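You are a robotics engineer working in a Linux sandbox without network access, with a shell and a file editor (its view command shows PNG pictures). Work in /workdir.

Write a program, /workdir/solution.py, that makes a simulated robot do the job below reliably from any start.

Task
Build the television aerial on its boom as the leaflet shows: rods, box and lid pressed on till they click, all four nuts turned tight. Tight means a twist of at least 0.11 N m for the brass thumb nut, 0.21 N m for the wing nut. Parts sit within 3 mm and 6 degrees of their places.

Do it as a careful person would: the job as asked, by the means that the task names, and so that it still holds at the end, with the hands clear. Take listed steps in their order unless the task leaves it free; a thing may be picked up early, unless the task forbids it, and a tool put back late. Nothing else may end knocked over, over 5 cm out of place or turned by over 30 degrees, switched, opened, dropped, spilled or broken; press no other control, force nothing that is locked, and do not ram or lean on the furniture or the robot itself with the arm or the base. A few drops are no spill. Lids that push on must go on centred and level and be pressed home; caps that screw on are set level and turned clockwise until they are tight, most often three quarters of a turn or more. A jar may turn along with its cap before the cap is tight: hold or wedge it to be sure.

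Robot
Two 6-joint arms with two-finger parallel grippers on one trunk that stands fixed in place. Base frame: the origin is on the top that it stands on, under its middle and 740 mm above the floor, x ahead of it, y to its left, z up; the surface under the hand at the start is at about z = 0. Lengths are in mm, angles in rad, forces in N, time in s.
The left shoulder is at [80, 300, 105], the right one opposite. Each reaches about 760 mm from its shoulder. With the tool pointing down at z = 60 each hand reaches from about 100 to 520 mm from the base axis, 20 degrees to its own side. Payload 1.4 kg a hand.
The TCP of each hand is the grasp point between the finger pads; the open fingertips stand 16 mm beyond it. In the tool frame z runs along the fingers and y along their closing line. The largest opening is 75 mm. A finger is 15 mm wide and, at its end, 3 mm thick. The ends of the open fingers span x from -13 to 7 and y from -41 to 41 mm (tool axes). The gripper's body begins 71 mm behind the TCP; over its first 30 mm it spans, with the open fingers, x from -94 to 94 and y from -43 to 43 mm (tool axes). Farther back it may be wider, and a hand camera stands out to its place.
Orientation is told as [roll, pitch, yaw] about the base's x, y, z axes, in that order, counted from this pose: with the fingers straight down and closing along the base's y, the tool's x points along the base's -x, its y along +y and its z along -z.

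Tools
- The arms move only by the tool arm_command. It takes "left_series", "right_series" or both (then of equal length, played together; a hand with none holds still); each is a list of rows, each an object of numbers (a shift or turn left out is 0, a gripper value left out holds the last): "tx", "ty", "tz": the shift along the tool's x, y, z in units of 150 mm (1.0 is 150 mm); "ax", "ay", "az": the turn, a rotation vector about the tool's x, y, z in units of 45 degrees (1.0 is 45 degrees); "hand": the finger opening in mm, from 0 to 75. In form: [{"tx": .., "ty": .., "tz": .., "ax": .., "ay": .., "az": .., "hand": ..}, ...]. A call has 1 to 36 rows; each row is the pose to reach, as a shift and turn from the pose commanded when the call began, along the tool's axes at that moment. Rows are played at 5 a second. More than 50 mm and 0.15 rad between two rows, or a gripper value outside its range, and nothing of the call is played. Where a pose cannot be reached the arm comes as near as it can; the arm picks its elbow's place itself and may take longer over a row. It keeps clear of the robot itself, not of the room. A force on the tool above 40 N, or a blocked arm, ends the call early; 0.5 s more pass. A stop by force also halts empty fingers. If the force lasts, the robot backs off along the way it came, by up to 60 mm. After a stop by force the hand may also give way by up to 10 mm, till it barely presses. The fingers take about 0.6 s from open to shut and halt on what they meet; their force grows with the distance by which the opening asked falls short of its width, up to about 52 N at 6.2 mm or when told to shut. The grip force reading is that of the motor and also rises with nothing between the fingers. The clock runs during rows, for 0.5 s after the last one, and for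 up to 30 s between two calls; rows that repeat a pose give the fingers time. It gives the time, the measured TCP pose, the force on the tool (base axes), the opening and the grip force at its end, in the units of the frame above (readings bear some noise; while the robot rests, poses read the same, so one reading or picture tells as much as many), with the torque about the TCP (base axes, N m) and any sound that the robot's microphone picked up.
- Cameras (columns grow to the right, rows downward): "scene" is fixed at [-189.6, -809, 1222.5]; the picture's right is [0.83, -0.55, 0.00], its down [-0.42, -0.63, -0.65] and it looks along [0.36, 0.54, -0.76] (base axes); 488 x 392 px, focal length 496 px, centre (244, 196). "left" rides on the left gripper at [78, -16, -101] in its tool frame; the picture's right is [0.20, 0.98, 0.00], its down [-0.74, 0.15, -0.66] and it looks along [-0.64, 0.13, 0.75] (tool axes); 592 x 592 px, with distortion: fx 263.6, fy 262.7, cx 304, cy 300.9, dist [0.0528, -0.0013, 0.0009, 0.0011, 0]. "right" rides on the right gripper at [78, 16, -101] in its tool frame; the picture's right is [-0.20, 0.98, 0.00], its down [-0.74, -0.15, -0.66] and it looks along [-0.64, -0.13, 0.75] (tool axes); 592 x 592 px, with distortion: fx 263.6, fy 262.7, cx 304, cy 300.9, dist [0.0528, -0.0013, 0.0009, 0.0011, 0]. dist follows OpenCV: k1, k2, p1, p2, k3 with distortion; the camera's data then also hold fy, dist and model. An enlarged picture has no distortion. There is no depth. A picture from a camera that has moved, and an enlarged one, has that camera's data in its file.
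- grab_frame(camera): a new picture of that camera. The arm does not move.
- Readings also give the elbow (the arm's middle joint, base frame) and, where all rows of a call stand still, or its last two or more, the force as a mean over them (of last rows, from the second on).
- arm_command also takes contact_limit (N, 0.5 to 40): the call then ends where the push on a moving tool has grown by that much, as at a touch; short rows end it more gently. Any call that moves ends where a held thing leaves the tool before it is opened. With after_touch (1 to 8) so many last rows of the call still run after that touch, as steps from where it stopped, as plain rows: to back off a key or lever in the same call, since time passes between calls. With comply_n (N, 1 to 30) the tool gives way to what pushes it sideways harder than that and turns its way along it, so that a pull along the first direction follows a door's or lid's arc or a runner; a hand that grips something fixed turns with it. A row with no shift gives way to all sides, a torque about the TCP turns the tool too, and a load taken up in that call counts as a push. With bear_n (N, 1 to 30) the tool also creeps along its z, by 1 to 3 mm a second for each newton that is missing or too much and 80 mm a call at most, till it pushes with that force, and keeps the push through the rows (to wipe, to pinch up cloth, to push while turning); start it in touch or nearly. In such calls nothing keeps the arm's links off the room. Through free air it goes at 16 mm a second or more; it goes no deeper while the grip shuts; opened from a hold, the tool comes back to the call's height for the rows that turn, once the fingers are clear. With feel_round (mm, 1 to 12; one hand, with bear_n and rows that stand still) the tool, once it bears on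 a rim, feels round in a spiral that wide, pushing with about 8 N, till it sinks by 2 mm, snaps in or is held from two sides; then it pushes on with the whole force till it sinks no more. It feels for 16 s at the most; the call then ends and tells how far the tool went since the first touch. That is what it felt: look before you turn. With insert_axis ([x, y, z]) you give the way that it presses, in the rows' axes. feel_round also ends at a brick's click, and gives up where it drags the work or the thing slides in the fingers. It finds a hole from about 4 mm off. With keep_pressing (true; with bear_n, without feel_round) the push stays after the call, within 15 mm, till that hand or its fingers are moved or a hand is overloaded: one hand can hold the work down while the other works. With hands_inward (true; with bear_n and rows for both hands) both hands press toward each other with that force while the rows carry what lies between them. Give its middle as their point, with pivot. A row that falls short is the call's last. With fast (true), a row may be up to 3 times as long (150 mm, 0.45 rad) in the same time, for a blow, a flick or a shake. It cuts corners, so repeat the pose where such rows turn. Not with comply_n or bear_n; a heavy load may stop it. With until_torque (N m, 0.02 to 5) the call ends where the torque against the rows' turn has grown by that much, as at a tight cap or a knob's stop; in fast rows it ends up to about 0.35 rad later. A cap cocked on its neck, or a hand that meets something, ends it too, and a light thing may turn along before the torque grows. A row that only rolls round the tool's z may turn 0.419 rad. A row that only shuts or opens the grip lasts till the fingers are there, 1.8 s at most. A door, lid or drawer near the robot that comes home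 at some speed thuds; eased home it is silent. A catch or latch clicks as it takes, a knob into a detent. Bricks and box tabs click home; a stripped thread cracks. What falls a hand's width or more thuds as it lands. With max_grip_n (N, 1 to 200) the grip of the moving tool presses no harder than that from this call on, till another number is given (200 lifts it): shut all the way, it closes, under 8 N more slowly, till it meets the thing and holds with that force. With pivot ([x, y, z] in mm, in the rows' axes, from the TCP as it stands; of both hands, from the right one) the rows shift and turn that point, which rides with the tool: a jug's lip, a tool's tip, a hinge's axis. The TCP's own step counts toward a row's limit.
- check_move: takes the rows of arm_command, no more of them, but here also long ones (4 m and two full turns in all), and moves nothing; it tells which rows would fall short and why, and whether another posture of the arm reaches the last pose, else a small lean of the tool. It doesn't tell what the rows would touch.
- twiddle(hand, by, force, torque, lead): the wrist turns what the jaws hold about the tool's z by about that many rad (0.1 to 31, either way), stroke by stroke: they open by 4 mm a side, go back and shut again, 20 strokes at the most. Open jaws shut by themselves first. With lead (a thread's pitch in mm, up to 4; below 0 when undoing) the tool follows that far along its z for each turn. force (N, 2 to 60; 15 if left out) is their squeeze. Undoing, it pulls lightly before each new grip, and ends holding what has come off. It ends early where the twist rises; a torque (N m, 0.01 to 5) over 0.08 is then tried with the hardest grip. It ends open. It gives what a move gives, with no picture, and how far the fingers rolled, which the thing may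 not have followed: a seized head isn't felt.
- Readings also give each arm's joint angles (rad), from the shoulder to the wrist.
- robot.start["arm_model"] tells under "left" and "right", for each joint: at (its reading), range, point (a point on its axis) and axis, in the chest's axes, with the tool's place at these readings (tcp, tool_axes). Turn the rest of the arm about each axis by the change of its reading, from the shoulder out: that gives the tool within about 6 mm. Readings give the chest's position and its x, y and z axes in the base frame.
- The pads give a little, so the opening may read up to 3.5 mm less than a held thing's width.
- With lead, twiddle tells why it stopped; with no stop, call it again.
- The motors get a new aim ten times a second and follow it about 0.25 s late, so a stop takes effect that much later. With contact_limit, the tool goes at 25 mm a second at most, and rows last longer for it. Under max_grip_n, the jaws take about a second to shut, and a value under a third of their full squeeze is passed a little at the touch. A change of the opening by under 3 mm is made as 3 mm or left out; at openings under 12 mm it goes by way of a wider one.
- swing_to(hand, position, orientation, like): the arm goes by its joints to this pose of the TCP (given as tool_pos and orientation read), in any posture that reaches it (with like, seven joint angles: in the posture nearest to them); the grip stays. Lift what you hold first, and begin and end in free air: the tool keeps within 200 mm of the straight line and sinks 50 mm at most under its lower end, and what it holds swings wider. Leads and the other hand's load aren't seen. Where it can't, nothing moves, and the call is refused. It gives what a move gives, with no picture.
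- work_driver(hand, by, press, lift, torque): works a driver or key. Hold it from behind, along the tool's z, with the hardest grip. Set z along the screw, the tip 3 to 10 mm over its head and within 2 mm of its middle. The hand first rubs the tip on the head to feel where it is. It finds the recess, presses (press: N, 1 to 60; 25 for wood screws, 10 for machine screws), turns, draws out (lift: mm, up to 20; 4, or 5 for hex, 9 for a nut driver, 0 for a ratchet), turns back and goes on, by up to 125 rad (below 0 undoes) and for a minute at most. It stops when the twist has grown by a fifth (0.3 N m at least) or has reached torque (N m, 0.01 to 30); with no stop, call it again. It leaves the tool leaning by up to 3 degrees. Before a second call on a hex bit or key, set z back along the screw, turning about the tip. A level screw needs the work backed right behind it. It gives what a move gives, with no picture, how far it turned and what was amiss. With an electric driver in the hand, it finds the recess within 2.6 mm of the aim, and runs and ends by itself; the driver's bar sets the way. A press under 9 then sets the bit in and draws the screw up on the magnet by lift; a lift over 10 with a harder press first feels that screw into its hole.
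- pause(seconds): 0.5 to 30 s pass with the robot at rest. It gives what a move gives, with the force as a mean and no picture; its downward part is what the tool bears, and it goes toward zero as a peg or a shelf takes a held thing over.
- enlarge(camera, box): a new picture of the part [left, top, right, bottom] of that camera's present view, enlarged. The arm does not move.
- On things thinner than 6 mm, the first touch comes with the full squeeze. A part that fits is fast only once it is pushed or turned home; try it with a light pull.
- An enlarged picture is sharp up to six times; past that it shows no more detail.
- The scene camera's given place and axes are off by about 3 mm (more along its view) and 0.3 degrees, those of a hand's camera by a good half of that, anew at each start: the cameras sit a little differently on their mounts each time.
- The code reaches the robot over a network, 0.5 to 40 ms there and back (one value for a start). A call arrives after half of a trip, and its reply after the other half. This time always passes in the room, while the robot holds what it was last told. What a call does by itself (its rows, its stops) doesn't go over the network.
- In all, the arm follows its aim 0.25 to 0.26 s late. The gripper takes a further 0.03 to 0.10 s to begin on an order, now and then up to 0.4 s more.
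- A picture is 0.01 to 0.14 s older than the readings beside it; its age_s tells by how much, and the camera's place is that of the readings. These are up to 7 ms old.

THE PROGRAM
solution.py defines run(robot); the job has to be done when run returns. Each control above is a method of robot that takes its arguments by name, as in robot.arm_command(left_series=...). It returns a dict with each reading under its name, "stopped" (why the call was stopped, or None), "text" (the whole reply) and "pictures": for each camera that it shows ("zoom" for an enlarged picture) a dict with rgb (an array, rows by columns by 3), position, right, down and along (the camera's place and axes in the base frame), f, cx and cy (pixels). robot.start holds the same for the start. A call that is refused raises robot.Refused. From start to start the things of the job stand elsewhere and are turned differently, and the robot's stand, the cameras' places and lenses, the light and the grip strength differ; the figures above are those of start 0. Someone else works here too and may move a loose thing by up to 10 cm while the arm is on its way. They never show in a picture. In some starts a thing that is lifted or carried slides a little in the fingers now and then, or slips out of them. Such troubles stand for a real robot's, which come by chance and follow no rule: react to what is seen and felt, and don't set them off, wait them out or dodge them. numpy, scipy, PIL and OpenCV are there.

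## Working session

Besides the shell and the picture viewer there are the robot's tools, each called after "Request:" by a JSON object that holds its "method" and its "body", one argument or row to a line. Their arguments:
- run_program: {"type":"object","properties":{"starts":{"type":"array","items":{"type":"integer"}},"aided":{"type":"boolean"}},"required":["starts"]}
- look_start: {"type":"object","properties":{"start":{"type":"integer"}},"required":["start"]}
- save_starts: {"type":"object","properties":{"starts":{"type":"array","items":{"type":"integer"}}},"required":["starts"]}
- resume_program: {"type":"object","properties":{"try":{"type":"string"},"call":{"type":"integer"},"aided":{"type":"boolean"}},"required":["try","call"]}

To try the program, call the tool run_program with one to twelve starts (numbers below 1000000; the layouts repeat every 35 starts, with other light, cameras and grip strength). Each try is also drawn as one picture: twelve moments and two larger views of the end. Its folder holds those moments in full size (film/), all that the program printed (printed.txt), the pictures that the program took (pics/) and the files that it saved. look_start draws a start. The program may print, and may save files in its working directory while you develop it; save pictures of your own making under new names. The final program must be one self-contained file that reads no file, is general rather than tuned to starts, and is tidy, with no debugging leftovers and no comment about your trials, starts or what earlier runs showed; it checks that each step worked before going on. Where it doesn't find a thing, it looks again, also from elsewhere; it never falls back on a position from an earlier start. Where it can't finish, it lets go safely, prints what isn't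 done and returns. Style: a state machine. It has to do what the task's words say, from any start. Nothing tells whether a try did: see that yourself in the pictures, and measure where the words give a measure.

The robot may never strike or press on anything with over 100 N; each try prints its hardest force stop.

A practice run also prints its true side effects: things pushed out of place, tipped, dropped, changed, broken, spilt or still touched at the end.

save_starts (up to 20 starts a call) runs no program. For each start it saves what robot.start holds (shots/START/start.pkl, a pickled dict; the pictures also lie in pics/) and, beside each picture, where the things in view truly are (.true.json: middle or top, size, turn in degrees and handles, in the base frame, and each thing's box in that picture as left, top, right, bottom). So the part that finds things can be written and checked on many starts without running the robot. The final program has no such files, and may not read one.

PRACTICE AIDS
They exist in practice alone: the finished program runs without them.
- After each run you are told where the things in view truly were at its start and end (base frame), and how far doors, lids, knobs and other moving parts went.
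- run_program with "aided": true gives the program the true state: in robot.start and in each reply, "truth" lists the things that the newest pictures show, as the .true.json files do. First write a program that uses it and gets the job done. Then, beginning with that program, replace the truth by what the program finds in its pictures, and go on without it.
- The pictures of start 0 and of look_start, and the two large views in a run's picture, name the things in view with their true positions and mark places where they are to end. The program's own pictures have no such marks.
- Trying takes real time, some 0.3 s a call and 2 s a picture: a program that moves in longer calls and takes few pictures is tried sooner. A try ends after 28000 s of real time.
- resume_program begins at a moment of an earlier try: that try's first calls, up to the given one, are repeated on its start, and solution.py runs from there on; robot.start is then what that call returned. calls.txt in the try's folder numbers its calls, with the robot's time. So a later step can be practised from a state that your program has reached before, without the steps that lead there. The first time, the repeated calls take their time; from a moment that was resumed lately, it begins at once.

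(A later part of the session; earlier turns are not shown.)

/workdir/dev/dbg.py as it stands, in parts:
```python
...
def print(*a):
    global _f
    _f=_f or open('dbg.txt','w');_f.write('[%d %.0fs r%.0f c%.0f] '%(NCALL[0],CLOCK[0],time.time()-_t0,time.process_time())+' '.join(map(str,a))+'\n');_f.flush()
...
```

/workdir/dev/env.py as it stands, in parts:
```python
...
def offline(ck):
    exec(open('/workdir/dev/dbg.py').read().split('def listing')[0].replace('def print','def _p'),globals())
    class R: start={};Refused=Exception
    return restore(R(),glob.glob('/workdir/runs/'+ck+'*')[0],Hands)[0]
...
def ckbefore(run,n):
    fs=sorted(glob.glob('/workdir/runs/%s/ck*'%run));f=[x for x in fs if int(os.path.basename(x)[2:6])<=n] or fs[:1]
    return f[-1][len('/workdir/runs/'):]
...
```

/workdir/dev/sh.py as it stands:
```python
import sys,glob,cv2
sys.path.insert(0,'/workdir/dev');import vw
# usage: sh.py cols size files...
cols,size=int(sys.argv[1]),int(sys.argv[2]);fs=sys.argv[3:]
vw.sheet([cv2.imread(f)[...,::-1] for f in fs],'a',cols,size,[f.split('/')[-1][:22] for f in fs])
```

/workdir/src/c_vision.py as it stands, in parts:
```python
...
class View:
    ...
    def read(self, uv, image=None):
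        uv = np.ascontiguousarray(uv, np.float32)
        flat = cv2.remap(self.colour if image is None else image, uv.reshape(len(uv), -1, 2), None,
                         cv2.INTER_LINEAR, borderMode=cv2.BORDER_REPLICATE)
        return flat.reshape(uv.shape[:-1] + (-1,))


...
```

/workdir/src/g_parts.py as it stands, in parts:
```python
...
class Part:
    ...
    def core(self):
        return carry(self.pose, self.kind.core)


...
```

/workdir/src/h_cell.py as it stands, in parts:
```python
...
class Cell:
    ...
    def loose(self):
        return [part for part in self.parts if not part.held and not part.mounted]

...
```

```bash
cd /workdir && cat src/i_grasp.py
```

```text
# ---------------------------------------------------------------------------
# Grasps, and chains of them that bring a part from where it lies to its seat
# ---------------------------------------------------------------------------

SLACK = 7.0                                  # between each open finger and the part
HOVER = 55.0                                 # how far behind a grasp the hand stops to look


@dataclass(eq=False)
class Grasp:
    pose: np.ndarray        # the tool, in the part's frame
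    width: float
    cost: float             # 0 for a sure grasp
    mounts: bool = False    # whether the part can be put in its seat with it
    skew: float = 45.0      # degrees: from how far askew the fingers square the part as they shut


def closing_axes(axis, angle):
    """Tool axes that close along this axis, pointing down (or along y) and then turned about it."""
    way = rot(axis * angle * DEG) @ (Y if axis[2] else -Z)
    return np.array([cross(axis, way), axis, way]).T


def pinches(axis, width, spot, beyond, angles, cost=0.0, mounts=False, skew=45.0):
    """Grasps whose fingertips reach so far beyond a spot, from these directions (degrees)."""
    return [Grasp(pose(spot, closing_axes(axis, angle)) @ shift(0, 0, beyond - TIP), width,
                  cost + mounts * abs(angle) / 60, mounts, skew) for angle in angles]


def scoops(rest, axis, width, spot, tilts, cost=0.0):
    """Grasps of a spot that lies so low that the fingertips have to go right down to the table."""
    grasps, tips = [], fingers(width).points
    for sign, tilt in itertools.product((1, -1), tilts):
        R = closing_axes(unit(sign * (rest[:3, :3] @ axis) * (1, 1, 0)), tilt)
        heights = tips @ R[2]
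        foot = np.average(tips @ R.T, 0, np.exp(heights.min() - heights))
        grasps.append(Grasp(inv(rest) @ pose((*(carry(rest, spot) - foot)[:2], 0.3 - heights.min()), R), width, cost))
    return grasps


def span(kind, G, margin=0.5):
    """How far to either side of the tool the part reaches, where the fingers pass."""
    x, y, z = carry(inv(G), kind.fine_skin).T
    between = y[(z < TIP + margin) & (x < 5.7 + margin) & (x > 0.9 * (z - TIP) - 5.1 - margin)]
    return np.abs(between).max(initial=0)


def rod_grasps(half):
    around = np.arange(0, 360, 15)
    grasps = pinches(Y, 16, (0, 0, 8), 3, (-30, -20, -10, 0, 10, 20, 30), mounts=True)
    grasps += pinches(Y, 16, (0, 0, 8), 4, (-45, 45), 0.3)
    grasps += pinches(X, 24, (0, 0, 4.6), -3.7, [s * a for s in (1, -1) for a in (38, 43, 48, 53, 128, 135, 142)], 0.2, skew=30)
    for s in (1, -1):
        grasps += pinches(X * s, 24, (0, 0, 15.5), 3, around[4:9], 0.4, skew=30)
        grasps += pinches(X * s, 24, (0, 0, -5.5), 3, around[16:21], 0.4, skew=30)
        for axis, x in itertools.product((Y, Z), (26, half - 16)):
            grasps += pinches(axis, 6, (s * x, 0, 5), 4, [a for a in around if abs(math.cos(a * DEG)) > 0.65], 0.5 + x / 100)
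    return grasps


def grasp_table():
    upright, tilted, around = (-30, -20, -10, 0, 10, 20, 30), (-48, -40, 40, 48), np.arange(0, 360, 15)
    table = {
        ROD: rod_grasps(64), REFLECTOR: rod_grasps(115),
        BLOCK: pinches(X, 18, (0, 0, 7), 4, upright, mounts=True) + pinches(X, 18, (0, 0, 7), 3, (150, 180, 210), 0.3)
        + [g for y in (26, -26) for axis, width in ((X, 20), (Z, 22))
           for g in pinches(axis, width, (0, y, 11), 5, (*around, -50, 50), 0.5)]
        + [g for y in (26, -26) for g in pinches(X, 20, (0, y, 16), 4, (-52, -48, 48, 52), 0.8)]
        + pinches(Y, 72, (0, 0, 11), 4, around, 2),
        STRAP: pinches(X, 18, (0, 0, 14), 6, upright, mounts=True) + pinches(X, 18, (0, 0, 14), 5, tilted, 0.2)
        + pinches(X, 18, (0, 0, 12), 2, (150, 180, 210), 0.3) + pinches(Y, 72, (0, 0, 2), 4, around, 2),
        WING_NUT: pinches(X, 30, (0, 0, 17.5), 3.5, (0,), mounts=True) + pinches(X, 30, (0, 0, 17.5), 4, around, 0.3)
        + [g for rest in WING_NUT.rests[1:] for g in scoops(rest, X, 30, (0, 0, 17.5), (-47, -44, -30, -15, 0, 15, 30, 36, 38), 0.3)],
        BASE: pinches(Y, 35.6, (0, 0, 7), 1.3, (-8, 0, 8), mounts=True) + pinches(Y, 43, (0, 0, 1.5), 5, around, 0.5)
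        + pinches(X, 47.8, (0, 0, 17), 3, around, 1) + pinches(X, 23.6, (0, 0, -7), 3, around, 1),
        DIPOLE: [g for s in (1, -1) for g in pinches(Y * s, 13.8, (0, 0, 22), 5, upright, mounts=True)
                 + pinches(Y * s, 13.8, (0, 0, 22), 5, tilted, 0.3) + pinches(X * s, 23.6, (0, 0, 23), 5, around, 0.5)
                 + pinches(X * s, 23.6, (0, 0, 4), 3, around, 0.8)],
        BOARD: pinches(Y, 14.4, (0, 0, 7), 2.5, (-20, -10, 0, 10, 20), mounts=True)
        + pinches(Y, 14.4, (0, 0, 8), 2, (-48, -40, -30, 30, 40, 48), 0.4) + pinches(X, 12, (0, 0, 8), 2, upright + tilted, 0.4)
        + pinches(X, 58, (0, 0, 1), 4, around, 1) + pinches(Y, 22, (0, 0, 1), 4, around, 1),
        THUMB_NUT: pinches(X, 14, (0, 0, 17), 6.5, (0,), mounts=True) + pinches(X, 14, (0, 0, 9), 3, (*around, -40, 40), 0.3),
        LID: pinches(Y, 43, (0, 0, 30), 2.5, (0,), mounts=True) + pinches(Y, 43, (0, 0, 20), 5, around, 0.3)
        + pinches(Z, 35, (0, 0, 17.5), -8, around, 0.5)}
    return {kind: [g for g in grasps if 0 < span(kind, g.pose) < g.width / 2 + 0.6] for kind, grasps in table.items()}


GRASPS = grasp_table()


def mounting_arms(cell, seat):
    """The arms that may fill a seat.  For a nut: those that can turn it through a whole stroke, or the one that comes nearest."""
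    if seat.fixing != "screws":
        return cell.arms
    grasp = next(grasp for grasp in GRASPS[seat.kind] if grasp.mounts)
    tools = np.array([seat.pose(cell.boom) @ shift(0, 0, seat.stop) @ turn(Z, yaw * DEG) @ grasp.pose for yaw in range(0, 360, 15)])
    margins = [margin[np.abs(arm.roll(q)) < 1.5].min() for arm in cell.arms for q, margin in [arm.solve(tools)]]
    return [arm for arm, margin in zip(cell.arms, margins) if margin >= min(0.04, max(margins))]


def opening_for(width):
    return min(75, round(width + 2 * SLACK))


def awkwardness(margin):
    """The cost of a posture with this margin to the joints' ends."""
    return np.where(margin > 0.004, np.clip(1 - margin / 0.15, 0, 1) ** 2, np.inf)


def from_above(T, rise=30.0, back=HOVER):
    """The poses that a hand passes as it comes to T along itself, and leaves upward."""
    return np.array([T, T @ shift(0, 0, -15), T @ shift(0, 0, -back), shift(0, 0, rise) @ T])


def from_the_side(T):
    """The poses that a hand passes as it comes to T and leaves it along itself."""
    return np.array([T @ shift(0, 0, -back) for back in (0, 8, 16, 28, 40, HOVER)])


def access_cost(around, poses, opening):
    """How awkward it is to take the open hand through these poses, with the camera's view free at the first."""
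    if poses.shape[1] > 200:
        return np.concatenate([access_cost(around, half, opening) for half in np.array_split(poses, 2, axis=1)])
    q, margin = around.arm.solve(poses)
    cost = awkwardness(margin.min(0))
    able = np.isfinite(cost)
    tips = around.tight.clearance(hand_points(opening)[0], poses[:, able]).min(0)
    bulk = around.bulk_clearance(q[:, able], poses[:, able], opening).min(0)
    blind = around.tight.clearance(np.linspace((70, 0, -102), (8, 0, -4), 14), poses[0, able]) < 0
    cost[able] += np.where((tips > 0) & (bulk > 3), np.clip(1 - bulk / 14, 0, 1) ** 2 + blind, np.inf)
    return cost


def setting_down(kind, rest, G, width, lenient=False):
    """The pose in which a part that is held so can be let go to settle at a rest, and the risk of that.

    The part is tilted about the closing line if the hand would meet the table otherwise; leniently, also raised a little."""
    tips, body = hand_points(opening_for(width))
    rock = (kind.rock if rest is kind.rests[0] else 0.001) + 3.1 * DEG * lenient
    axis, tilts = (rest @ G)[:3, 1], sorted(np.arange(-45, 46, 3) * DEG, key=abs)
    least, most = -kind.leeway(rest, -axis) - 3.1 * DEG * lenient, kind.leeway(rest, axis) + 3.1 * DEG * lenient
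    for bold, drop, tilt in itertools.product((False, True), (0, 1.5, 3.5) if lenient else (0,), tilts):
        if (abs(tilt) > rock and least < tilt < most) if bold else abs(tilt) <= rock:
            P = turn(axis, tilt) @ rest
            P[2, 3] += drop - kind.underside(P)
            if carry(P @ G, tips)[:, 2].min() > 0 and carry(P @ G, body)[:, 2].min() > 5:
                return P, 2 * (abs(tilt) + 0.1 * drop + bold)
    return None, 0.0


@functools.lru_cache(None)
def hands_at_rests(kind):
    """For each rest: the grasps that clear the table, as their numbers, tool poses and the risks of letting go."""
    table = []
    for rest in kind.steady_rests:
        rows = []
        for (i, grasp), twin in itertools.product(enumerate(GRASPS[kind]), kind.twins[::1 + len(kind.twins) // 8]):
            P, risk = setting_down(kind, rest, twin @ grasp.pose, grasp.width)
            if P is not None:
                rows.append((i, P @ twin @ grasp.pose, risk))
        table.append([np.array(column) for column in zip(*rows)])
    return table


@dataclass
class Hold:
    """One way to put a hand round a part."""
    arm: Arm
    grasp: Grasp            # None for shut fingers that push the part
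    tool: np.ndarray
    opening: int
    cost: float
    way: np.ndarray = None  # along which they push it
    off: np.ndarray = None  # along which they come and go

    @property
    def hover(self):
        """Where the hand stops to look."""
        return self.tool @ shift(0, 0, -HOVER) if self.grasp else pose(self.off) @ self.tool @ shift(0, 0, -20)

    def follow(self, part, P):
        """The part has been found at a new pose: move the hold with it, but not into the table."""
        part.pose, self.tool = P, P @ inv(part.pose) @ self.tool
        floor = np.clip(part.kind.underside(P), -3 * self.arm.height_doubt, 3)
        self.tool[2, 3] += max(0.0, floor + 0.3 - carry(self.tool, hand_points(self.opening)[0])[:, 2].min())


class Planner:
    """Finds the cheapest chain of grasps from where a part lies to its seat, setting it down between them.

    A table of costs has a column for each arm and grasp.  The costs at the places for setting down
    are first guessed from the arms' reach, and worked out in full where a chain makes use of them."""
    REGRASP = 1.2
    SKEWS = [(yaw, side) for yaw in (0, 15, -15, 30, -30, 42, -42) for side in (0, 10, -10)]

    def __init__(self, cell, part, seat):
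        self.cell, self.part, self.kind, self.seat = cell, part, part.kind, seat
        self.grasps = GRASPS[part.kind]
        self.around = [cell.obstacles(arm, part) for arm in cell.arms]
        self.own = np.tile([grasp.cost for grasp in self.grasps], 2)
        last = self.holds(seat.pose(cell.boom), [grasp.mounts for grasp in self.grasps], self.SKEWS[:1],
                          functools.partial(from_above, rise=seat.entry + 8, back=20))
        self.last = self.row({column: hold for column, hold in last.items() if hold.arm in mounting_arms(cell, seat)})
        self.places, self.checked = [], set()
        self.put = self.take = np.zeros((0, len(self.own)))

    def row(self, holds):
        return np.array([holds[column].cost if column in holds else np.inf for column in range(len(self.own))])

    def best_holds(self, numbers, tools, widths, costs, access=from_above):
        """Of these tool poses, the best for each arm and grasp."""
        holds, openings = {}, np.array([opening_for(width) for width in widths])
        costs = costs + self.cell.mistrust(tools)
        for (k, around), opening in itertools.product(enumerate(self.around), np.unique(openings).tolist()):
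            chosen = np.flatnonzero(openings == opening)
            stretch = np.maximum(np.linalg.norm(tools[chosen, :2, 3] - around.arm.base[:2], axis=1) - 510, 0) / 70
            for j, cost in zip(chosen, access_cost(around, access(tools[chosen]), opening) + costs[chosen] + stretch):
                column = k * len(self.grasps) + numbers[j]
                if cost < (holds[column].cost if column in holds else np.inf):
                    holds[column] = Hold(around.arm, self.grasps[numbers[j]], tools[j], opening, cost)
        return holds

    def holds(self, P, allowed, skews, access=from_above):
        """The holds of the part at a pose.  A hand that comes askew squares the part as it shuts."""
        options = []
        for i, twin in itertools.product(np.flatnonzero(allowed), self.kind.twins):
            grasp = self.grasps[i]
            T = P @ twin @ grasp.pose
            pinch, level_way = carry(T, (0, 0, TIP - 4)), unit(cross(T[:3, 1], Z))
            for yaw, side in [skew for skew in skews if abs(skew[0]) <= grasp.skew and T[2, 2] < -0.5]:
                tool = pose(pinch, rot(Z * yaw * DEG) @ rot(level_way * side * DEG)) @ pose(-pinch) @ T
                options.append((i, tool, abs(yaw) / 25 + abs(side) / 12))
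        if not options:
            return {}
        numbers, tools, costs = (np.array(column) for column in zip(*options))
        able = np.max([around.arm.solve(tools)[1] for around in self.around], axis=0) > 0
        able &= (tools[:, 2, :3] @ hand_points(20)[1].T).min(1) + tools[:, 2, 3] > 0
        widths = np.array([max(self.grasps[i].width, 2 * span(self.kind, inv(P) @ T) if cost and ok else 0)
                           for i, T, cost, ok in zip(numbers, tools, costs, able)])
        able &= (widths < 58) | (costs == 0)
        widths = np.where(costs > 0, 4 * np.ceil(widths / 4), widths)
        return self.best_holds(numbers[able], tools[able], widths[able], costs[able], access)

    def free_spots(self):
        """Roomy spots of the table, within easy reach."""
        heights = self.around[0].tight
        room = cv2.distanceTransform((heights.cells[::5, ::5] == 0).astype(np.uint8), cv2.DIST_L2, 3) * 5
        xy = np.stack(np.mgrid[:room.shape[0], :room.shape[1]], -1) * 5 + heights.CORNER
        reach = np.min([np.abs(np.linalg.norm(xy - arm.base[:2], axis=2) - 290) for arm in self.cell.arms], axis=0)
        (near, _), (right, left) = WORK_AREA
        x, y = np.moveaxis(xy - self.cell.boom[:2, 3], -1, 0)
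        room = np.minimum(room, np.maximum(np.abs(x) - np.where(np.abs(y - 130) < 80, 130, 80), np.abs(y) - 300))
        merit = np.minimum(room, 80) * (reach < 125) * (x > near + 50) * (y > right + 50) * (y < left - 50) - reach / 8
        for place in self.cell.failed_places:
            merit[np.linalg.norm(xy - place[:2, 3], axis=2) < 60] = 0
        spots = []
        while len(spots) < 12 and merit.max() > 20:
            spots.append(xy.reshape(-1, 2)[np.argmax(merit)])
            merit[np.linalg.norm(xy - spots[-1], axis=2) < 75] = 0
        return spots

    def add_places(self):
        """Add poses for setting the part down, with hopeful costs."""
        frames = [shift(*spot, 0) @ turn(Z, yaw * DEG) for spot in self.free_spots() for yaw in range(0, 360, 30)]
        for number, (rest, columns) in enumerate(zip(self.kind.rests, hands_at_rests(self.kind))):
            fits = [F for F in frames if self.around[0].loose.clearance(self.kind.skin, F @ rest) > -0.5]
            if not (columns and fits):
                continue
            numbers, tools, risks = columns
            T = np.array(fits)[:, None] @ tools
            put, take = np.full((2, len(fits), len(self.own)), np.inf)
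            for k, around in enumerate(self.around):
                costs = awkwardness(around.arm.solve(T @ shift(0, 0, -HOVER / 2))[1])
                for j, column in enumerate(k * len(self.grasps) + numbers):
                    put[:, column] = np.minimum(put[:, column], costs[:, j] + risks[j])
                    take[:, column] = np.minimum(take[:, column], costs[:, j] + (np.inf if risks[j] else 0))
            ends = np.array([self.part.core, self.seat.pose(self.cell.boom)[:3, 3]])
            self.places += [(F, number, np.linalg.norm(ends - F[:3, 3], axis=1).sum() / 1500) for F in fits]
            self.put, self.take = np.r_[self.put, put], np.r_[self.take, take]

    def check(self, index):
        """Work out the costs at one place in full."""
        frame, number, _ = self.places[index]
        numbers, tools, risks = hands_at_rests(self.kind)[number]
        widths = np.array([self.grasps[i].width for i in numbers])
        self.put[index] = self.row(self.best_holds(numbers, frame @ tools, widths, risks))
        self.take[index] = np.where(np.isfinite(self.take[index]), self.put[index], np.inf)
        self.checked.add(index)

    def values(self):
        """The cost of the rest of the chain: from each hold, and from each place."""
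        held, fixed = self.last, self.REGRASP + np.array([place[2] for place in self.places])
        for _ in range(4):
            lying = fixed + (self.take + self.own + held).min(1)
            held = np.minimum(self.last, (self.put + lying[:, None]).min(0, initial=np.inf))
        return held, lying

    def chain(self, first):
        """The cheapest chain that begins with these costs: its cost, its first column, and its places."""
        while True:
            held, lying = self.values()
            column = start = np.argmin(first + held)
            cost, places = first[start] + held[start], []
            while np.isfinite(cost) and held[column] < self.last[column] and len(places) < 5:
                places.append(np.argmin(self.put[:, column] + lying))
                column = np.argmin(self.take[places[-1]] + self.own + held)
            if self.checked.issuperset(places):
                return cost, start, places
            for index in set(places) - self.checked:
                self.check(index)

    def first_hold(self):
        """The cost of the chain, and the hold to begin it with, or None if there is no chain."""
        best = (math.inf, None)
        for skews, enough in ((self.SKEWS[:1], self.REGRASP), (self.SKEWS[:1], 4.4), (self.SKEWS, math.inf)):
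            if enough > self.REGRASP and not self.places:
                self.add_places()
            holds = self.holds(self.part.pose, np.ones(len(self.grasps)), skews)
            cost, column, _ = self.chain(self.row(holds) + self.own)
            if cost < best[0]:
                best = cost, holds[column]
            if best[0] < enough:
                break
        return best

    def destination(self, arm, G, width, opening):
        """Where best to set down the part, which is held so: the part's pose there, or None."""
        if not self.places:
            self.add_places()
        around = self.around[self.cell.arms.index(arm)]
        frames, numbers = np.array([place[0] for place in self.places]), np.array([place[1] for place in self.places])
        costs, poses = np.full(len(frames), np.inf), frames.copy()
        for (number, rest), twin in itertools.product(enumerate(self.kind.steady_rests), self.kind.twins):
            P, risk = setting_down(self.kind, rest, twin @ G, width, True)
            if P is not None:
                chosen = np.flatnonzero(numbers == number)
                tools = frames[chosen] @ P @ twin @ G
                cost = access_cost(around, from_above(tools), opening) + risk
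                better = chosen[cost < costs[chosen]]
                poses[better], costs[chosen] = frames[better] @ P @ twin, np.minimum(costs[chosen], cost)
        while True:
            total = costs + self.values()[1]
            best = np.argmin(total)
            if best in self.checked or total[best] == np.inf:
                return poses[best] if total[best] < np.inf else None
            self.check(best)


class Pusher:
    """Finds where the shut fingers can stand beside a part, to push it to a handier spot.

    They come from above, or else from the side and under what covers the part."""

    def __init__(self, cell, part, beneath):
        self.cell, self.part, self.beneath, self.dice = cell, part, beneath, np.random.default_rng(len(cell.looks))
        self.balance, self.skin = carry(part.pose, part.kind.balance) * (1, 1, 0), carry(part.pose, part.kind.skin)
        self.access = from_the_side if beneath else from_above
        self.around = [cell.obstacles(arm, part, Hollows if beneath else Heights) for arm in cell.arms]
        self.crowd = cell.obstacles(cell.arms[0], part).loose
        self.body, self.wide_body = (Heights(solids_of(part.kind.shape, part.pose), margin) for margin in (1, 5))
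        self.tips = hand_points(0)[0][hand_points(0)[0][:, 2] > -25]

    def badness(self, way):
        """Of the spot that this way leads to: for being far, near or crowded."""
        far = min(norm(self.balance + way - arm.base) for arm in self.cell.arms)
        rings = np.vstack([circle(self.balance + way, Z, self.part.kind.spread + r) for r in (3, 16, 35)])
        return max(far - 450, 200 - far, 0) / 60 + 4 * np.mean(self.crowd.above(rings) < 0)

    def ways(self, gain):
        """The free ways that lead to spots which are handier by this gain."""
        ways = [length * rot(Z * angle * DEG) @ X for angle in range(0, 360, 15) for length in (35, 60, 90)]
        return [way for way in ways if self.badness(way) < self.badness(0) - gain
                and self.around[0].tight.above(self.skin * (1, 1, 0) + np.linspace(15 * unit(way), way, 8)[:, None]).min() >= 0]

    def stands(self, around, count=3000):
        """Tool poses, drawn at random, at which the fingertips can be set down near the part; and their costs."""
        swing, lean, roll = self.dice.uniform((-1, 0, -1.9), (1, 1.1, 1.9), (count, 3)).T
        heading = math.atan2(*(self.balance - around.arm.base)[1::-1])
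        T = np.tile(np.eye(4), (count, 1, 1))
        T[:, :3, :3] = turns_about(2, heading + swing) @ turns_about(1, -lean) @ turns_about(2, roll) @ DOWN
        T[:, :3, 3] = self.dice.choice(self.skin, count) + self.dice.normal(0, 9, (count, 3)) - TIP * T[:, :3, 2]
        T[:, 2, 3] -= self.wide_body.clearance(self.tips, T) - 0.5
        costs = access_cost(around, self.access(T), 0) + lean / 2 + self.cell.mistrust(T)
        T, costs = T[costs < np.inf], costs[costs < np.inf]
        free = self.wide_body.clearance(self.tips, self.access(T)).min(0) >= (0 if self.beneath else -np.inf)
        return T[free], costs[free]

    def slip_cost(self, T, way):
        """For the risk that the part does not follow: least where the fingers catch it in line with its middle."""
        ends = T[:, :3, 3] + TIP * T[:, :3, 2]
        depth = -self.body.clearance(self.tips, pose(18 * unit(way)) @ T)
        aside = np.abs((ends - self.balance) @ cross(Z, unit(way))) / (3 + 0.5 * self.part.kind.spread)
        return np.where(depth > 4, 6 / np.maximum(depth, 4), np.inf) + aside

    def find(self, gain):
        """The best hold for pushing, or None."""
        best, ways = None, self.ways(gain)
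        for draws, around in itertools.product(range(25), self.around):
            if not ways or best and draws > 2:
                break
            T, costs = self.stands(around)
            for way in ways if len(T) else ():
                totals = costs + self.slip_cost(T, way) + self.badness(way)
                few = [i for i in np.argsort(totals)[:12] if totals[i] < (best.cost if best else np.inf)]
                passed = np.concatenate([self.access(pose(share * way) @ T[few]) for share in (0.25, 0.5, 0.75, 1)])
                for i, cost in zip(few, access_cost(around, passed, 0)):
                    if totals[i] + cost < (best.cost if best else np.inf):
                        off = -35 * T[i, :3, 2] if self.beneath else max(25, self.skin[:, 2].max() + 8) * Z
                        best = Hold(around.arm, None, T[i], 0, totals[i] + cost, way, off)
        return best
```

```bash
cd /workdir && cat dev/l.sh; W=170 dev/l.sh 049_start58 1425 1570 | cut -c1-190 | head -90
```

```text
#!/bin/bash
# l.sh run [from to] : compact log
sed 's/^\[\([0-9]*\) [^]]*\]/\1/; s/  */ /g; s/; the commanded pose is now the measured one//g; s/{.stopped in row.*//; s/\[ /[/g; s/ \]/]/g; s/\. / /g; s/\.\]/]/g' /workdir/runs/$1/dbg.txt | grep -v "None {.stops so far.: .[^}]*}" | awk -v a=${2:-0} -v b=${3:-99999} '$1>=a && $1<=b' | cut -c1-${W:-170}
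1427 refind rod 0.85 moved [1.12 -0.64 -2.24 0.36 0.49 -0.24] vs rest [-2.24 0.36 0.49]
1427 hold.follow [1.12 -0.64 -2.24 0.36 0.49 -0.24] floor -2.4 score 0.75
1427 notice +unknown thing[524 -42 8] 0.00 +unknown thing[501 -46 8] 0.00 -unknown thing[520 -45 8]
1427 > pick rod
1429 hold.follow [0.34 -1.22 -0.25 -0.43 -0.4 -0.15] floor -2.5 score 0.78
1430 settled [0.24 -0.54 0.95] -> [0.24 -0.54 0.95 -0.15 -0.06 -0.2] calls 0 F [1.1 0.2 -1.1]
1433 held rod True [0.75, 0.75] G [-1 0.1 -1.1 0.5 0 -0] gap 15.2
1433 > fit rod
1437 look 0.8 [-1 -0 -1.1 0.1 0 -0.3] guide 0.73 [-0.4 0.3 -0.3] off [-1.9 0.4 24.3 -0.8 -0.3 -0] 
1439 look 0.75 [-1 0 -0.9 -0.2 -0.5 -0.8] guide 0.67 [-0.1 -0.2 -0.4] off [1 -0.5 13.9 -0.5 0.5 -0.3] 
1441 look 0.75 [-1 0 -0.7 -0.3 -0.7 -0.8] guide 0.63 [-0.8 -0.2 -0.4] off [-0 -0.2 5.5 -0.2 2.9 -0.3] 
1443 look 0.74 [-1.1 0 -0.6 -0.4 -0.7 -0.7] guide 0.8 [-0.2 -0.6 -0.4] off [0 0.1 1.1 -0.4 0 0.1] 
1443 > press rod
1447 ! arm_command None {'heard': 'snap'}
1448 pressed True snap p [281.2 267.6 51] F [0.7 0.4 -1.6] aim-m [1 -4 -6 7 0 -0] gap 15.2
1448 > release rod
1450 > check_seat rod
1451 at_seat [-0.2 -0.1 0.4 0.1 -0 0.5] [0.74, 0.8, 0.78, 0.82]
1451 > tick_off rod
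1451 true 
1451 > choose rod
1451 chain rod [47 167 13] tilt 90 cost 4.13 left w 6 z [-0.24 -0.09 -0.97] 
1451 > approach rod
1452 approach: there is no clear way
1452 > recover rod
1452 > look_round rod
1455 notice +rod[45 166 11] 0.77
1455 > choose rod
1455 chain rod [45 166 8] tilt 89 cost 4.73 left w 6 z [0.24 0.02 -0.97] 
1455 > approach rod
1456 approach: there is no clear way
1456 > recover rod
1456 > look_round rod
1459 notice +rod[43 166 12] 0.72 +unknown thing[-21 225 8] 0.00
1459 > choose rod
1459 chain rod [43 166 8] tilt 89 cost 4.79 right w 24 z [-0.58 0.44 -0.68] 
1459 > approach rod
1465 refind rod 0.7 moved [5.15 1.87 4.92 0.7 -0.41 0.1] vs rest [5.22 0.08 0.81]
1465 hold.follow [5.15 1.87 4.92 0.7 -0.41 0.1] floor 5.1 score 0.82
1465 > pick rod
1467 hold.follow [-3.15 -0.1 0.03 -0.04 0.07 0.59] floor 5.1 score 0.84
1468 ! arm_command None {'right hand out of reach, approached as far as the arm can': "row 1 (row 1: the arm would meet the robot's body; short by 5.0 mm and 0.0 rad)"}
1469 ! arm_command None {'right hand out of reach, approached as far as the arm can': "row 1 (row 1: the arm would meet the robot's body; short by 14.0 mm and 0.052 rad)"
1469 settled [7.41 -4.1 10.56] -> [7.41 -4.1 10.56 0.32 0.02 -0.61] calls 1 F [0.2 -0.5 0.4]
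1469 pick: the fingers met something at the rod
1469 > recover rod
1470 > look_round rod
1473 notice +rod[43 167 14] 0.76 -unknown thing[-21 225 8]
1473 > choose rod
1473 chain rod [43 167 14] tilt 90 cost 4.62 right w 24 z [-0.63 0.48 -0.61] 
1473 > approach rod
1476 refind rod 0.72 moved [4.15 0.47 -1.66 -0.09 -0.04 -0.41] vs rest [4.27 -0.16 0.55]
1476 hold.follow [4.15 0.47 -1.66 -0.09 -0.04 -0.41] floor 4.2 score 0.84
1476 > pick rod
1478 hold.follow [-0.91 0.57 0.87 0.41 0.35 0.35] floor 4.9 score 0.8
1479 ! arm_command None {'right hand out of reach, approached as far as the arm can': "row 3 (row 3: the arm would meet the robot's body; short by 7.0 mm and 0.017 rad)"}
1480 ! arm_command None {'right hand out of reach, approached as far as the arm can': "row 1 (row 1: the arm would meet the robot's body; short by 8.0 mm and 0.035 rad)"}
1480 settled [4.57 -4.2 5.53] -> [3.86 -3.21 5.17 0.26 -0.16 -0.15] calls 1 F [0.8 -0.9 0.9]
1480 pick: the fingers met something at the rod
1480 > recover rod
1481 > look_round rod
1484 notice +rod[43 170 12] 0.63
1484 > choose rod
1484 chain rod [43 170 8] tilt 89 cost 5.04 left w 6 z [0.24 0.04 -0.97] 
1484 > approach rod
1488 approach: there is no clear way
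1488 > recover rod
1488 > look_round rod
1491 notice +rod[45 165 11] 0.75
1491 > choose rod
1491 chain rod [45 165 8] tilt 89 cost 5.51 left w 6 z [-0.27 -0.05 -0.96] 
1491 pull False ('right', array([123., 180., 16]), array([-0.39, 0.45, -0.81]), 'way', array([-58., -16., 0]), np.float64(1.8))
1491 > approach rod
1497 refind rod 0.72 moved [2.28 3.46 4.27 0.2 0.37 0.28] vs rest [4.47 -0.23 1.01]
1497 hold.follow [2.28 3.46 4.27 0.2 0.37 0.28] floor 4.2 score 0.8
1497 > push rod
1502 > look_round rod
1508 notice +unknown thing[64 226 8] 0.00 +rod[14 160 13] 0.77
1508 > choose rod
1508 chain rod [14 160 8] tilt 89 cost 4.54 left w 6 z [-0.28 -0.02 -0.96] 
1508 > approach rod
1509 approach: there is no clear way
1509 > recover rod
1509 > look_round rod
1515 notice +rod[17 162 14] 0.76
1515 > choose rod
1515 chain rod [17 162 14] tilt 89 cost 5.05 left w 6 z [0.25 0.01 -0.97] 
1515 > approach rod
1519 approach: there is no clear way
1519 > recover rod
```

```bash
cd /workdir && cat src/j_hands.py; cat dev/env.py
```

```text
# ---------------------------------------------------------------------------
# Taking parts up, setting them down and pushing them
# ---------------------------------------------------------------------------

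GRIP = 30.0                                  # N


class Load:
    """A part in a hand.  G is the tool's pose in the part's frame."""

    def __init__(self, cell, part, hold):
        self.cell, self.part, self.kind, self.arm, self.grasp = cell, part, part.kind, hold.arm, hold.grasp
        self.opening, self.G = hold.opening, inv(part.pose) @ hold.arm.pose
        self.origin, self.width = hold.arm.pose, hold.arm.opening + 1

    @property
    def points(self):
        return carry(inv(self.G), self.kind.skin)

    @property
    def gone(self):
        return self.arm.opening < min(2.0, self.width - 2)

    def hand(self):
        return gripper(round(self.arm.opening + 1)), self.arm.pose

    def moved(self, stopped):
        self.part.pose = self.arm.pose @ inv(self.G)
        if stopped or self.gone:
            raise Trouble(f"a move with the {self.kind.name} was stopped: {stopped or 'it is gone'}")

    def move(self, T, **options):
        self.moved(self.arm.glide(T, **options))

    def lift(self, least=0.0):
        """Raise the part straight up, until it is above whatever is under it."""
        rise = max(least, 10 - self.cell.obstacles(self.arm).tight.clearance(self.points, self.arm.pose))
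        if rise > 0:
            self.moved(self.arm.withdraw(min(rise, 70) * Z))

    def carry_to(self, T):
        q, margin = self.arm.solve(T)
        if margin < 0:
            raise NoWay("a pose is out of reach")
        self.cell.travel(self.arm, q, self.points)
        self.moved(None)

    def squared(self):
        """G, with the gripped faces flat on the pads and midway between them."""
        own = min((inv(twin @ self.grasp.pose) @ self.G for twin in self.kind.twins), key=lambda M: norm(rotvec(M[:3, :3])))
        pinch = (0, 0, TIP - 4)
        M = pose(pinch) @ turn(unit(cross(Y, own[1, :3])), angle_between(Y, own[1, :3])) @ pose(np.negative(pinch))
        return self.G @ M @ shift(0, -(own @ M)[1, 3], 0)

    @property
    def cocked(self):
        """Whether the fingers hold the part by its corners."""
        return apart(self.G, self.squared())[1] > 4.5 * DEG and self.width > self.grasp.width + 3

    def examine(self, view, starts, slide_mm, turn_deg):
        """Find how the part sits in the hand.  Returns whether it shows there."""
        axes = self.arm.pose[:3, :3]
        doubt = np.linalg.inv(trust((slide_mm, 0.6, slide_mm), (2, turn_deg, 2), axes))
        fits = []
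        for G in starts:
            expected = self.arm.pose @ inv(G)
            about = lever(expected[:3, 3] - carry(self.arm.pose, (0, 0, TIP - 4)))
            fits.append(seek(self.kind.shape, expected, view, about @ doubt @ about.T, [self.hand()], 300))
        found = max(fits, key=lambda f: f.score)
        if found.score > 0.5:
            self.part.pose, self.G = found.pose, inv(found.pose) @ self.arm.pose
        return found.score > 0.5

    def check(self, *guesses):
        """Look how the part sits in the hand: it may have slid or swung there."""
        if self.examine(self.arm.look(self.close_up(), 1.3), [*guesses, self.G], 2.0, 5.0):
            return
        pinch = shift(0, 0, TIP - 4)
        swings = [self.squared() @ pinch @ turn(Y, angle * DEG) @ inv(pinch) for angle in (0, 15, -15, 32, -32, 55, -55)]
        if not self.examine(self.arm.look(self.close_up(), 1.7), swings, 4.0, 8.0):
            raise Trouble(f"the {self.kind.name} does not show in the hand")

    def close_up(self):
        """Points round what the camera needs to see of the part."""
        points = self.points[np.linalg.norm(self.points - (0, 0, TIP), axis=1) < 55]
        return carry(self.arm.pose, points)


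class Hands(Cell):
    def approach(self, part, hold):
        """Bring the hand near a part and look.  Returns whether the part still lies as it did."""
        arm, before = hold.arm, part.pose
        self.travel(arm, arm.solve(hold.hover)[0], hand=hold.opening)
        view = arm.look()
        found = refind(part, view, self.blockers(arm), self.floor(part.core))
        if found.score > 0.55:
            hold.follow(part, found.pose)
        else:
            self.forget(part)
        self.notice(arm, view, without=part)
        moved, reachable = gap(before, part.pose), arm.solve(hold.tool)[1] > -0.01
        if part not in self.parts or not reachable:
            self.failed_holds.append(hold.tool)
        return part in self.parts and reachable and norm(moved[:2]) < 8 and norm(moved[3:]) < 0.2

    def close_on(self, part, hold):
        """Go the last way to a part and shut the fingers on it.  Returns the load."""
        arm = hold.arm
        stopped = arm.glide(hold.tool @ shift(0, 0, -14), step_mm=20)
        near = carry(part.pose, part.kind.skin)
        view = arm.look(near[np.linalg.norm(near - hold.tool[:3, 3], axis=1) < 60], 1.35)
        about = lever(part.pose[:3, 3] - hold.tool[:3, 3])
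        found = seek(part.kind.shape, part.pose, view, about @ np.linalg.inv(trust(2, (0.6, 0.6, 2))) @ about.T, self.blockers(arm))
        if found.score > 0.6:
            hold.follow(part, found.pose)
        elif found.score < 0.3 and found.seen > 60:
            raise Trouble(f"the {part.kind.name} is no longer under the hand")
        goal = shift(0, 0, -0.3 * arm.height_doubt) @ hold.tool
        stopped = stopped or arm.glide(goal, step_mm=5)
        arm.settle(goal)
        if stopped or apart(arm.pose, goal)[0] > 3.5 + arm.height_doubt:
            raise Trouble(f"the fingers met something at the {part.kind.name}")
        arm.grip(0, max_grip_n=GRIP)
        load = Load(self, part, hold)
        if not hold.grasp.width - 4 < load.width < 2 * span(part.kind, load.G, 3) + 3:
            raise Trouble(f"the fingers did not shut on the {part.kind.name}")
        part.held = True
        return load

    def bring_over(self, load, P):
        """Carry the load to above a place.  Returns whether the place is still free, and the part sits as it did."""
        arm, before = load.arm, load.G
        load.carry_to(shift(0, 0, 30) @ P @ load.G)
        load.check()
        self.notice(arm, arm.look())
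        distance, angle = apart(before, load.G)
        return distance < 3 and angle < 0.1 and self.obstacles(arm).tight.clearance(load.kind.skin, P) > -0.5

    def set_down(self, load, P):
        arm, T = load.arm, P @ load.G
        near = shift(0, 0, 8) @ T
        way = np.r_[line_between(arm.pose, near, 15), line_between(near, shift(0, 0, -1) @ T, 3)]
        load.moved(arm.follow(arm.solve(way)[0]))
        self.let_go(load, -HOVER * T[:3, 2])
        load.part.pose = load.kind.settled(P)

    def put_back(self, load):
        """Lower the load where it was taken up until it touches, however it sits in the hand."""
        arm = load.arm
        if apart(arm.pose, load.origin)[0] > 45:
            load.carry_to(shift(0, 0, 35) @ load.origin)
        arm.glide(shift(0, 0, 1.5) @ load.origin, step_mm=4, contact_limit=14)
        load.part.pose = arm.pose @ inv(load.G)
        self.let_go(load, -HOVER * arm.pose[:3, 2])

    def let_go(self, load, way):
        load.arm.grip(max(load.opening, min(load.arm.opening + 8, 75)))
        load.part.held = False
        load.arm.withdraw(way)

    def back_off(self, arm):
        """Open the fingers a little and draw the hand out, along itself or upward."""
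        if arm.hand == 0:
            arm.grip(min(arm.opening + 14, 75))
        for way in (-35 * arm.pose[:3, 2], 35 * Z, 20 * Z):
            if self.obstacles(arm).far_clearance(arm.q, arm.pose, arm.opening) < 20:
                arm.withdraw(way)

    def push(self, part, hold):
        """Set the shut fingers down beside a part, and move them along, bearing down lightly."""
        for way, force in ((hold.off, 0), (0 * Z, 0), (0 * Z, 2), (hold.way, 2)):
            if hold.arm.glide(pose(way) @ hold.tool, step_mm=6, push=-force * Z):
                raise Trouble(f"the fingers met something as they pushed the {part.kind.name}")
        part.pose = pose(hold.way) @ part.pose
        hold.arm.withdraw(1.3 * hold.off - 4 * unit(hold.way))

    def find_boom_at(self, seat, view, boom, doubt, hidden_by, guide=None):
        """The boom's pose as it shows round a seat, or None.  It is told by all that is on it, or by one kind of part."""
        shape, others = self.assembly(seat.part)
        place = np.eye(4)
        if guide:
            others = [part for part in self.parts if part.mounted and part.kind is not guide]
            shape, place = guide.shape, next(inv(self.boom) @ part.pose for part in self.parts if part.mounted and part.kind is guide)
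            hidden_by = hidden_by + [(BOOM, boom)]
        hidden_by = hidden_by + [(part.kind.shape, boom @ inv(self.boom) @ part.pose) for part in others]
        about = lever((boom @ place - seat.pose(boom))[:3, 3])
        found = seek(shape, boom @ place, view, about @ np.linalg.inv(doubt) @ about.T, hidden_by)
        return found.pose @ inv(place) if found.score > 0.45 else None

    def find_at_seat(self, arm, seat, T):
        """Look for a part on its seat or on the way to it, where it was last known to have the pose T.

        Returns its pose in the seat's frame, or None."""
        kind, place = seat.kind, seat.pose(self.boom)
        view = arm.look(carry(place, slab((-55, 55), (-60, 60), 10)), 1.0)
        blockers = self.blockers(arm, seat.part)
        boom = self.find_boom_at(seat, view, self.boom, trust(2.5, 0.6), [blockers[0], (kind.shape, place)])
        place = place if boom is None else seat.pose(boom)
        yaw = math.atan2(*(inv(place) @ T)[1::-1, 0])
        yaws = (yaw + np.array([0, 30, -30, 60, -60, 90]) * DEG if kind is WING_NUT else [0.0])
        for heights, doubt in (((0,), trust(1.2, (2, 2, 6))), ((seat.stop + 3, seat.entry, seat.entry / 2), trust(3, 6))):
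            fits = [seek(kind.shape, place @ shift(0, 0, height) @ turn(Z, a), view, np.linalg.inv(doubt), blockers, 250)
                    for height in heights for a in yaws]
            found = max(fits, key=lambda f: f.score)
            if found.score > 0.55:
                return inv(place) @ found.pose
        return None


def refind(part, view, blockers, floor):
    """Fit a part that has been seen before, and may lie a little off from there.  A rod looks much alike from all its sides."""
    def best_near(T):
        slid = slide(kind.shape, [T], view, 6 + 1.5 * view.height_doubt, blockers)
        starts = [T] + slid + [kind.dropped(T, view, floor) for T in slid]
        return max((fit_lying(kind, T, view, blockers, floor, 3.0, 300, 0.62) for T in starts), key=lambda found: found.score)

    kind = part.kind
    first = best_near(part.pose)
    if first.score > 0.72 or kind not in (ROD, REFLECTOR):
        return first
    rolled = [first.pose @ pose(kind.core) @ turn(X, angle * DEG) @ pose(-kind.core) for angle in (90, 180, 270)]
    others = [best_near(kind.dropped(T, view, floor)) for T in rolled]
    return max([first] + [found for found in others if found.score > max(first.score + 0.08, 0.7)], key=lambda found: found.score)


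import sys,pickle,glob,time,json,os
sys.path.insert(0,'/workdir/dev')
for _f in sorted(glob.glob('/workdir/src/[a-y]_*.py')): exec(compile(open(_f).read(),_f,'exec'))
from vw import sheet
np.set_printoptions(precision=2,suppress=True,linewidth=160)
def draw(view,items,blockers=(),k=1,count=500,crop=None):
    im=cv2.resize(view.rgb,None,fx=k,fy=k,interpolation=cv2.INTER_CUBIC) if k!=1 else view.rgb.copy()
    cols=[(0,255,0),(255,0,255),(0,255,255),(255,0,0),(0,0,255)]
    for j,(shape,T) in enumerate(items):
        line=outline(shape,T,view,blockers,count)
        if len(line.points)==0: continue
        for u in (trace(line,T,view)[0]+.5)*k-.5: cv2.circle(im,(int(u[0]*16),int(u[1]*16)),14,cols[j%5],-1,cv2.LINE_AA,4)
    return im
def rectify(view,T,xs,ys,z,res):
    x,y=np.meshgrid(np.arange(*xs,res),np.arange(*ys,res))
    uv=view.project(carry(T,np.stack([x,y,x*0+z],-1)))
    return cv2.remap(view.rgb,uv.astype(np.float32),None,cv2.INTER_CUBIC)
def unpack(d):
    v=View.__new__(View);v.__dict__.update(d)
    w=View(dict(rgb=d['rgb'],f=1,cx=0,cy=0,right=X,down=Y,along=Z,position=Z));v.colour=w.colour;return v
def lastrun(k=-1): return sorted(glob.glob('/workdir/runs/*'))[k]
def survey(r):
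    l=pickle.load(open(f'/workdir/runs/{r}/log.pkl','rb'));l['v']=[unpack(v[4]) for v in l['views']];return l
SURVEYS=['014_start1','015_start5','016_start0','016_start3','016_start8','016_start14']
NAMES={'short aerial rod':ROD,'long reflector rod':REFLECTOR,'mast clamp block':BLOCK,'mast clamp strap':STRAP,'wing nut':WING_NUT,'brass thumb nut':THUMB_NUT,'junction box base':BASE,'folded dipole':DIPOLE,'matching board':BOARD,'junction box lid':LID}
def drawfit(view,shape,T,blockers=(),size=390,count=250,pad=8):
    line=outline(shape,T,view,blockers,count);uv,n,sc=trace(line,T,view);w=np.hypot(.3*sc,.7);off,cl=edge_offsets(view,uv,n,w)
    lo,hi=uv.min(0)-pad,uv.max(0)+pad;c=(lo+hi)/2;k=size/(hi-lo).max()
    M=np.array([[k,0,size/2-k*c[0]],[0,k,size/2-k*c[1]]]);im=cv2.warpAffine(view.rgb,M,(size,size),flags=cv2.INTER_CUBIC)
    for u,g in zip(uv*k+M[:,2],cl*(np.abs(off)<1.2*w)): cv2.circle(im,(int(u[0]*16),int(u[1]*16)),18,(0,255,0) if g>.5 else (255,0,0),-1,cv2.LINE_AA,4)
    return im
def gather(kind,S=None,runs=None,border=90,thr=.45):
    obs=[];S=S or kind.shape
    for r in runs or SURVEYS:
        l=survey(r)
        for t in l['truth'].values():
            if NAMES.get(t['name']) is not kind: continue
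            c=np.array(t['centre'])+[l['boom'][0,3]-330,0,0]
            for (side,q,P,m,_),v in zip(l['views'],l['v']):
                if not v.inside(v.project(c[None]),border).all() or gripper(75).hides(carry(inv(P),c[None]),carry(inv(P),v.pose[:3,3]),15)[0]: continue
                rest=kind.rests[1] if t['tilt']>45 else kind.rests[0];best=None
                for y in (0,90,180,-90):
                    T=shift(c[0],c[1],0)@turn(Z,(t['yaw']+y)*DEG)@rest
                    for T0 in slide(S,[T],v,12):
                        T0=kind.dropped(T0,v,0)
                        f=fit(S,T0,[v],trust((8,8,1.2),(.5,.5,10)),(),np.geomspace(2.5,.3,6),count=200)
                        if best is None or f.score>best.score: best=f;E=T0
                if best and best.score>thr: obs.append(dict(views=[v],T=best.pose,E=E,prior=trust((8,8,1.2),(.5,.5,10)),score=best.score))
    return obs
def offline(ck):
    exec(open('/workdir/dev/dbg.py').read().split('def listing')[0].replace('def print','def _p'),globals())
    class R: start={};Refused=Exception
    return restore(R(),glob.glob('/workdir/runs/'+ck+'*')[0],Hands)[0]
def tilt(T): return round(math.degrees(math.acos(np.clip(T[2,2],-1,1))))

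@functools.lru_cache(None)
def _pics(run):
    d=glob.glob('/workdir/runs/%s'%run if os.path.isdir('/workdir/runs/'+run) else '/workdir/runs/%s*'%run)[0]
    calls=[int(l.split()[0]) for l in open(d+'/calls.txt') if 'enlarge' in l or 'grab_frame' in l]
    files=sorted(glob.glob(d+'/pics/*.png'),key=lambda f:int(os.path.basename(f).split('_')[0]))
    return dict(zip(calls[::-1],files[::-1]))
def pic(run,n):
    f=_pics(run).get(n)
    if not f: return None
    d=json.load(open(f[:-3]+'json'));d['rgb']=cv2.imread(f)[...,::-1];return View(d)
def ckbefore(run,n):
    fs=sorted(glob.glob('/workdir/runs/%s/ck*'%run));f=[x for x in fs if int(os.path.basename(x)[2:6])<=n] or fs[:1]
    return f[-1][len('/workdir/runs/'):]
def calview(cell,run,n,side=None):
    """picture of call n with the calibrated pose; sets the arm's state"""
    v=pic(run,n);f=_pics(run)[n];name=os.path.basename(f).split('_')[1][:-4]
    if side is None: side=name if name!='zoom' else None
    arms=[a for a in cell.arms if side in(None,a.side)]
    if len(arms)>1 and cell.active: arms=[cell.active]
    arm=arms[0];st=cell.robot.start;keep=arm.errors;arm.errors=np.zeros(13)
    q0=np.array(st[arm.side+'_joint angles'])[[0,1,3,4,5,6]];given=inv(arm.chain(q0)[0])@View(st['pictures'][arm.side]).pose
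    q=arm.solve(v.pose@inv(given))[0];arm.errors=keep;arm.q=q;arm.pose=arm.pose_at(q);v.pose=arm.pose@arm.mount
    return v,arm
```

```bash
cd /workdir && ls runs/049_start58 | head -40 | tr '\n' ' '; cat > dev/t1.py <<'E'
exec(open('/workdir/dev/env.py').read())
exec(open('/workdir/src/z_job.py').read())
ck=ckbefore('049_start58',1451);print(ck)
cell=offline(ck)
print(type(cell))
for a in cell.arms: print(a.side,a.base,a.limits,a.q)
print([(p.kind.name,p.core.round()) for p in cell.loose()])
E
export OMP_NUM_THREADS=1 OPENBLAS_NUM_THREADS=1; python dev/t1.py; python dev/sh.py 2 700 runs/049_start58/pics/000_scene.png $(ls runs/049_start58/film/* | tail -1)
```

```text
calls.txt ck0146_choose_.pkl ck0167_choose_board.pkl ck0183_fit_clamp_block.pkl ck0216_choose_clamp_block.pkl ck0239_fit_strap.pkl ck0256_choose_strap.pkl ck0264_look_round_wing_nut.pkl ck0267_choose_wing_nut.pkl ck0307_choose_wing_nut.pkl ck0319_fit_wing_nut.pkl ck0458_choose_wing_nut.pkl ck0476_choose_wing_nut.pkl ck0503_choose_wing_nut.pkl ck0518_fit_wing_nut.pkl ck0639_choose_wing_nut.pkl ck0662_choose_box_base.pkl ck0674_fit_box_base.pkl ck0711_choose_box_base.pkl ck0720_fit_dipole.pkl ck0763_choose_dipole.pkl ck0773_recover_board.pkl ck0776_look_round_board.pkl ck0779_choose_board.pkl ck0790_fit_board.pkl ck0823_choose_board.pkl ck0840_choose_thumb_nut.pkl ck0859_fit_thumb_nut.pkl ck0983_choose_thumb_nut.pkl ck1013_choose_thumb_nut.pkl ck1023_fit_thumb_nut.pkl ck1141_choose_thumb_nut.pkl ck1149_look_round_lid.pkl ck1152_choose_lid.pkl ck1179_choose_lid.pkl ck1188_fit_lid.pkl ck1212_choose_lid.pkl ck1236_choose_reflector.pkl ck1274_choose_reflector.pkl ck1285_fit_reflector.pkl 049_start58/ck1451_choose_rod.pkl
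<class '__main__.Hands'>
left [ 59.9 300.    0. ] [[-2.58 -1.54  0.03 -1.54  0.03 -2.06]
 [ 3.02  2.06  3.05  1.54  3.11  2.06]] [ 0.13 -0.04  1.97  1.19  1.56  0.11]
right [  59.9 -300.     0. ] [[-2.58 -1.54  0.03 -1.54  0.03 -2.06]
 [ 3.02  2.06  3.05  1.54  3.11  2.06]] [-1.55 -0.1   1.35  1.2   1.57  0.  ]
[('rod', array([ 47., 167.,  13.])), ('rod', array([ 298., -122.,    8.])), ('rod', array([125., -55.,  10.])), ('rod', array([ 108., -165.,   14.])), ('rod', array([ 510., -174.,    8.])), ('rod', array([566., -61.,   6.])), ('unknown thing', array([ 143., -159.,    8.])), ('unknown thing', array([524., -42.,   8.])), ('unknown thing', array([501., -46.,   8.]))]
```

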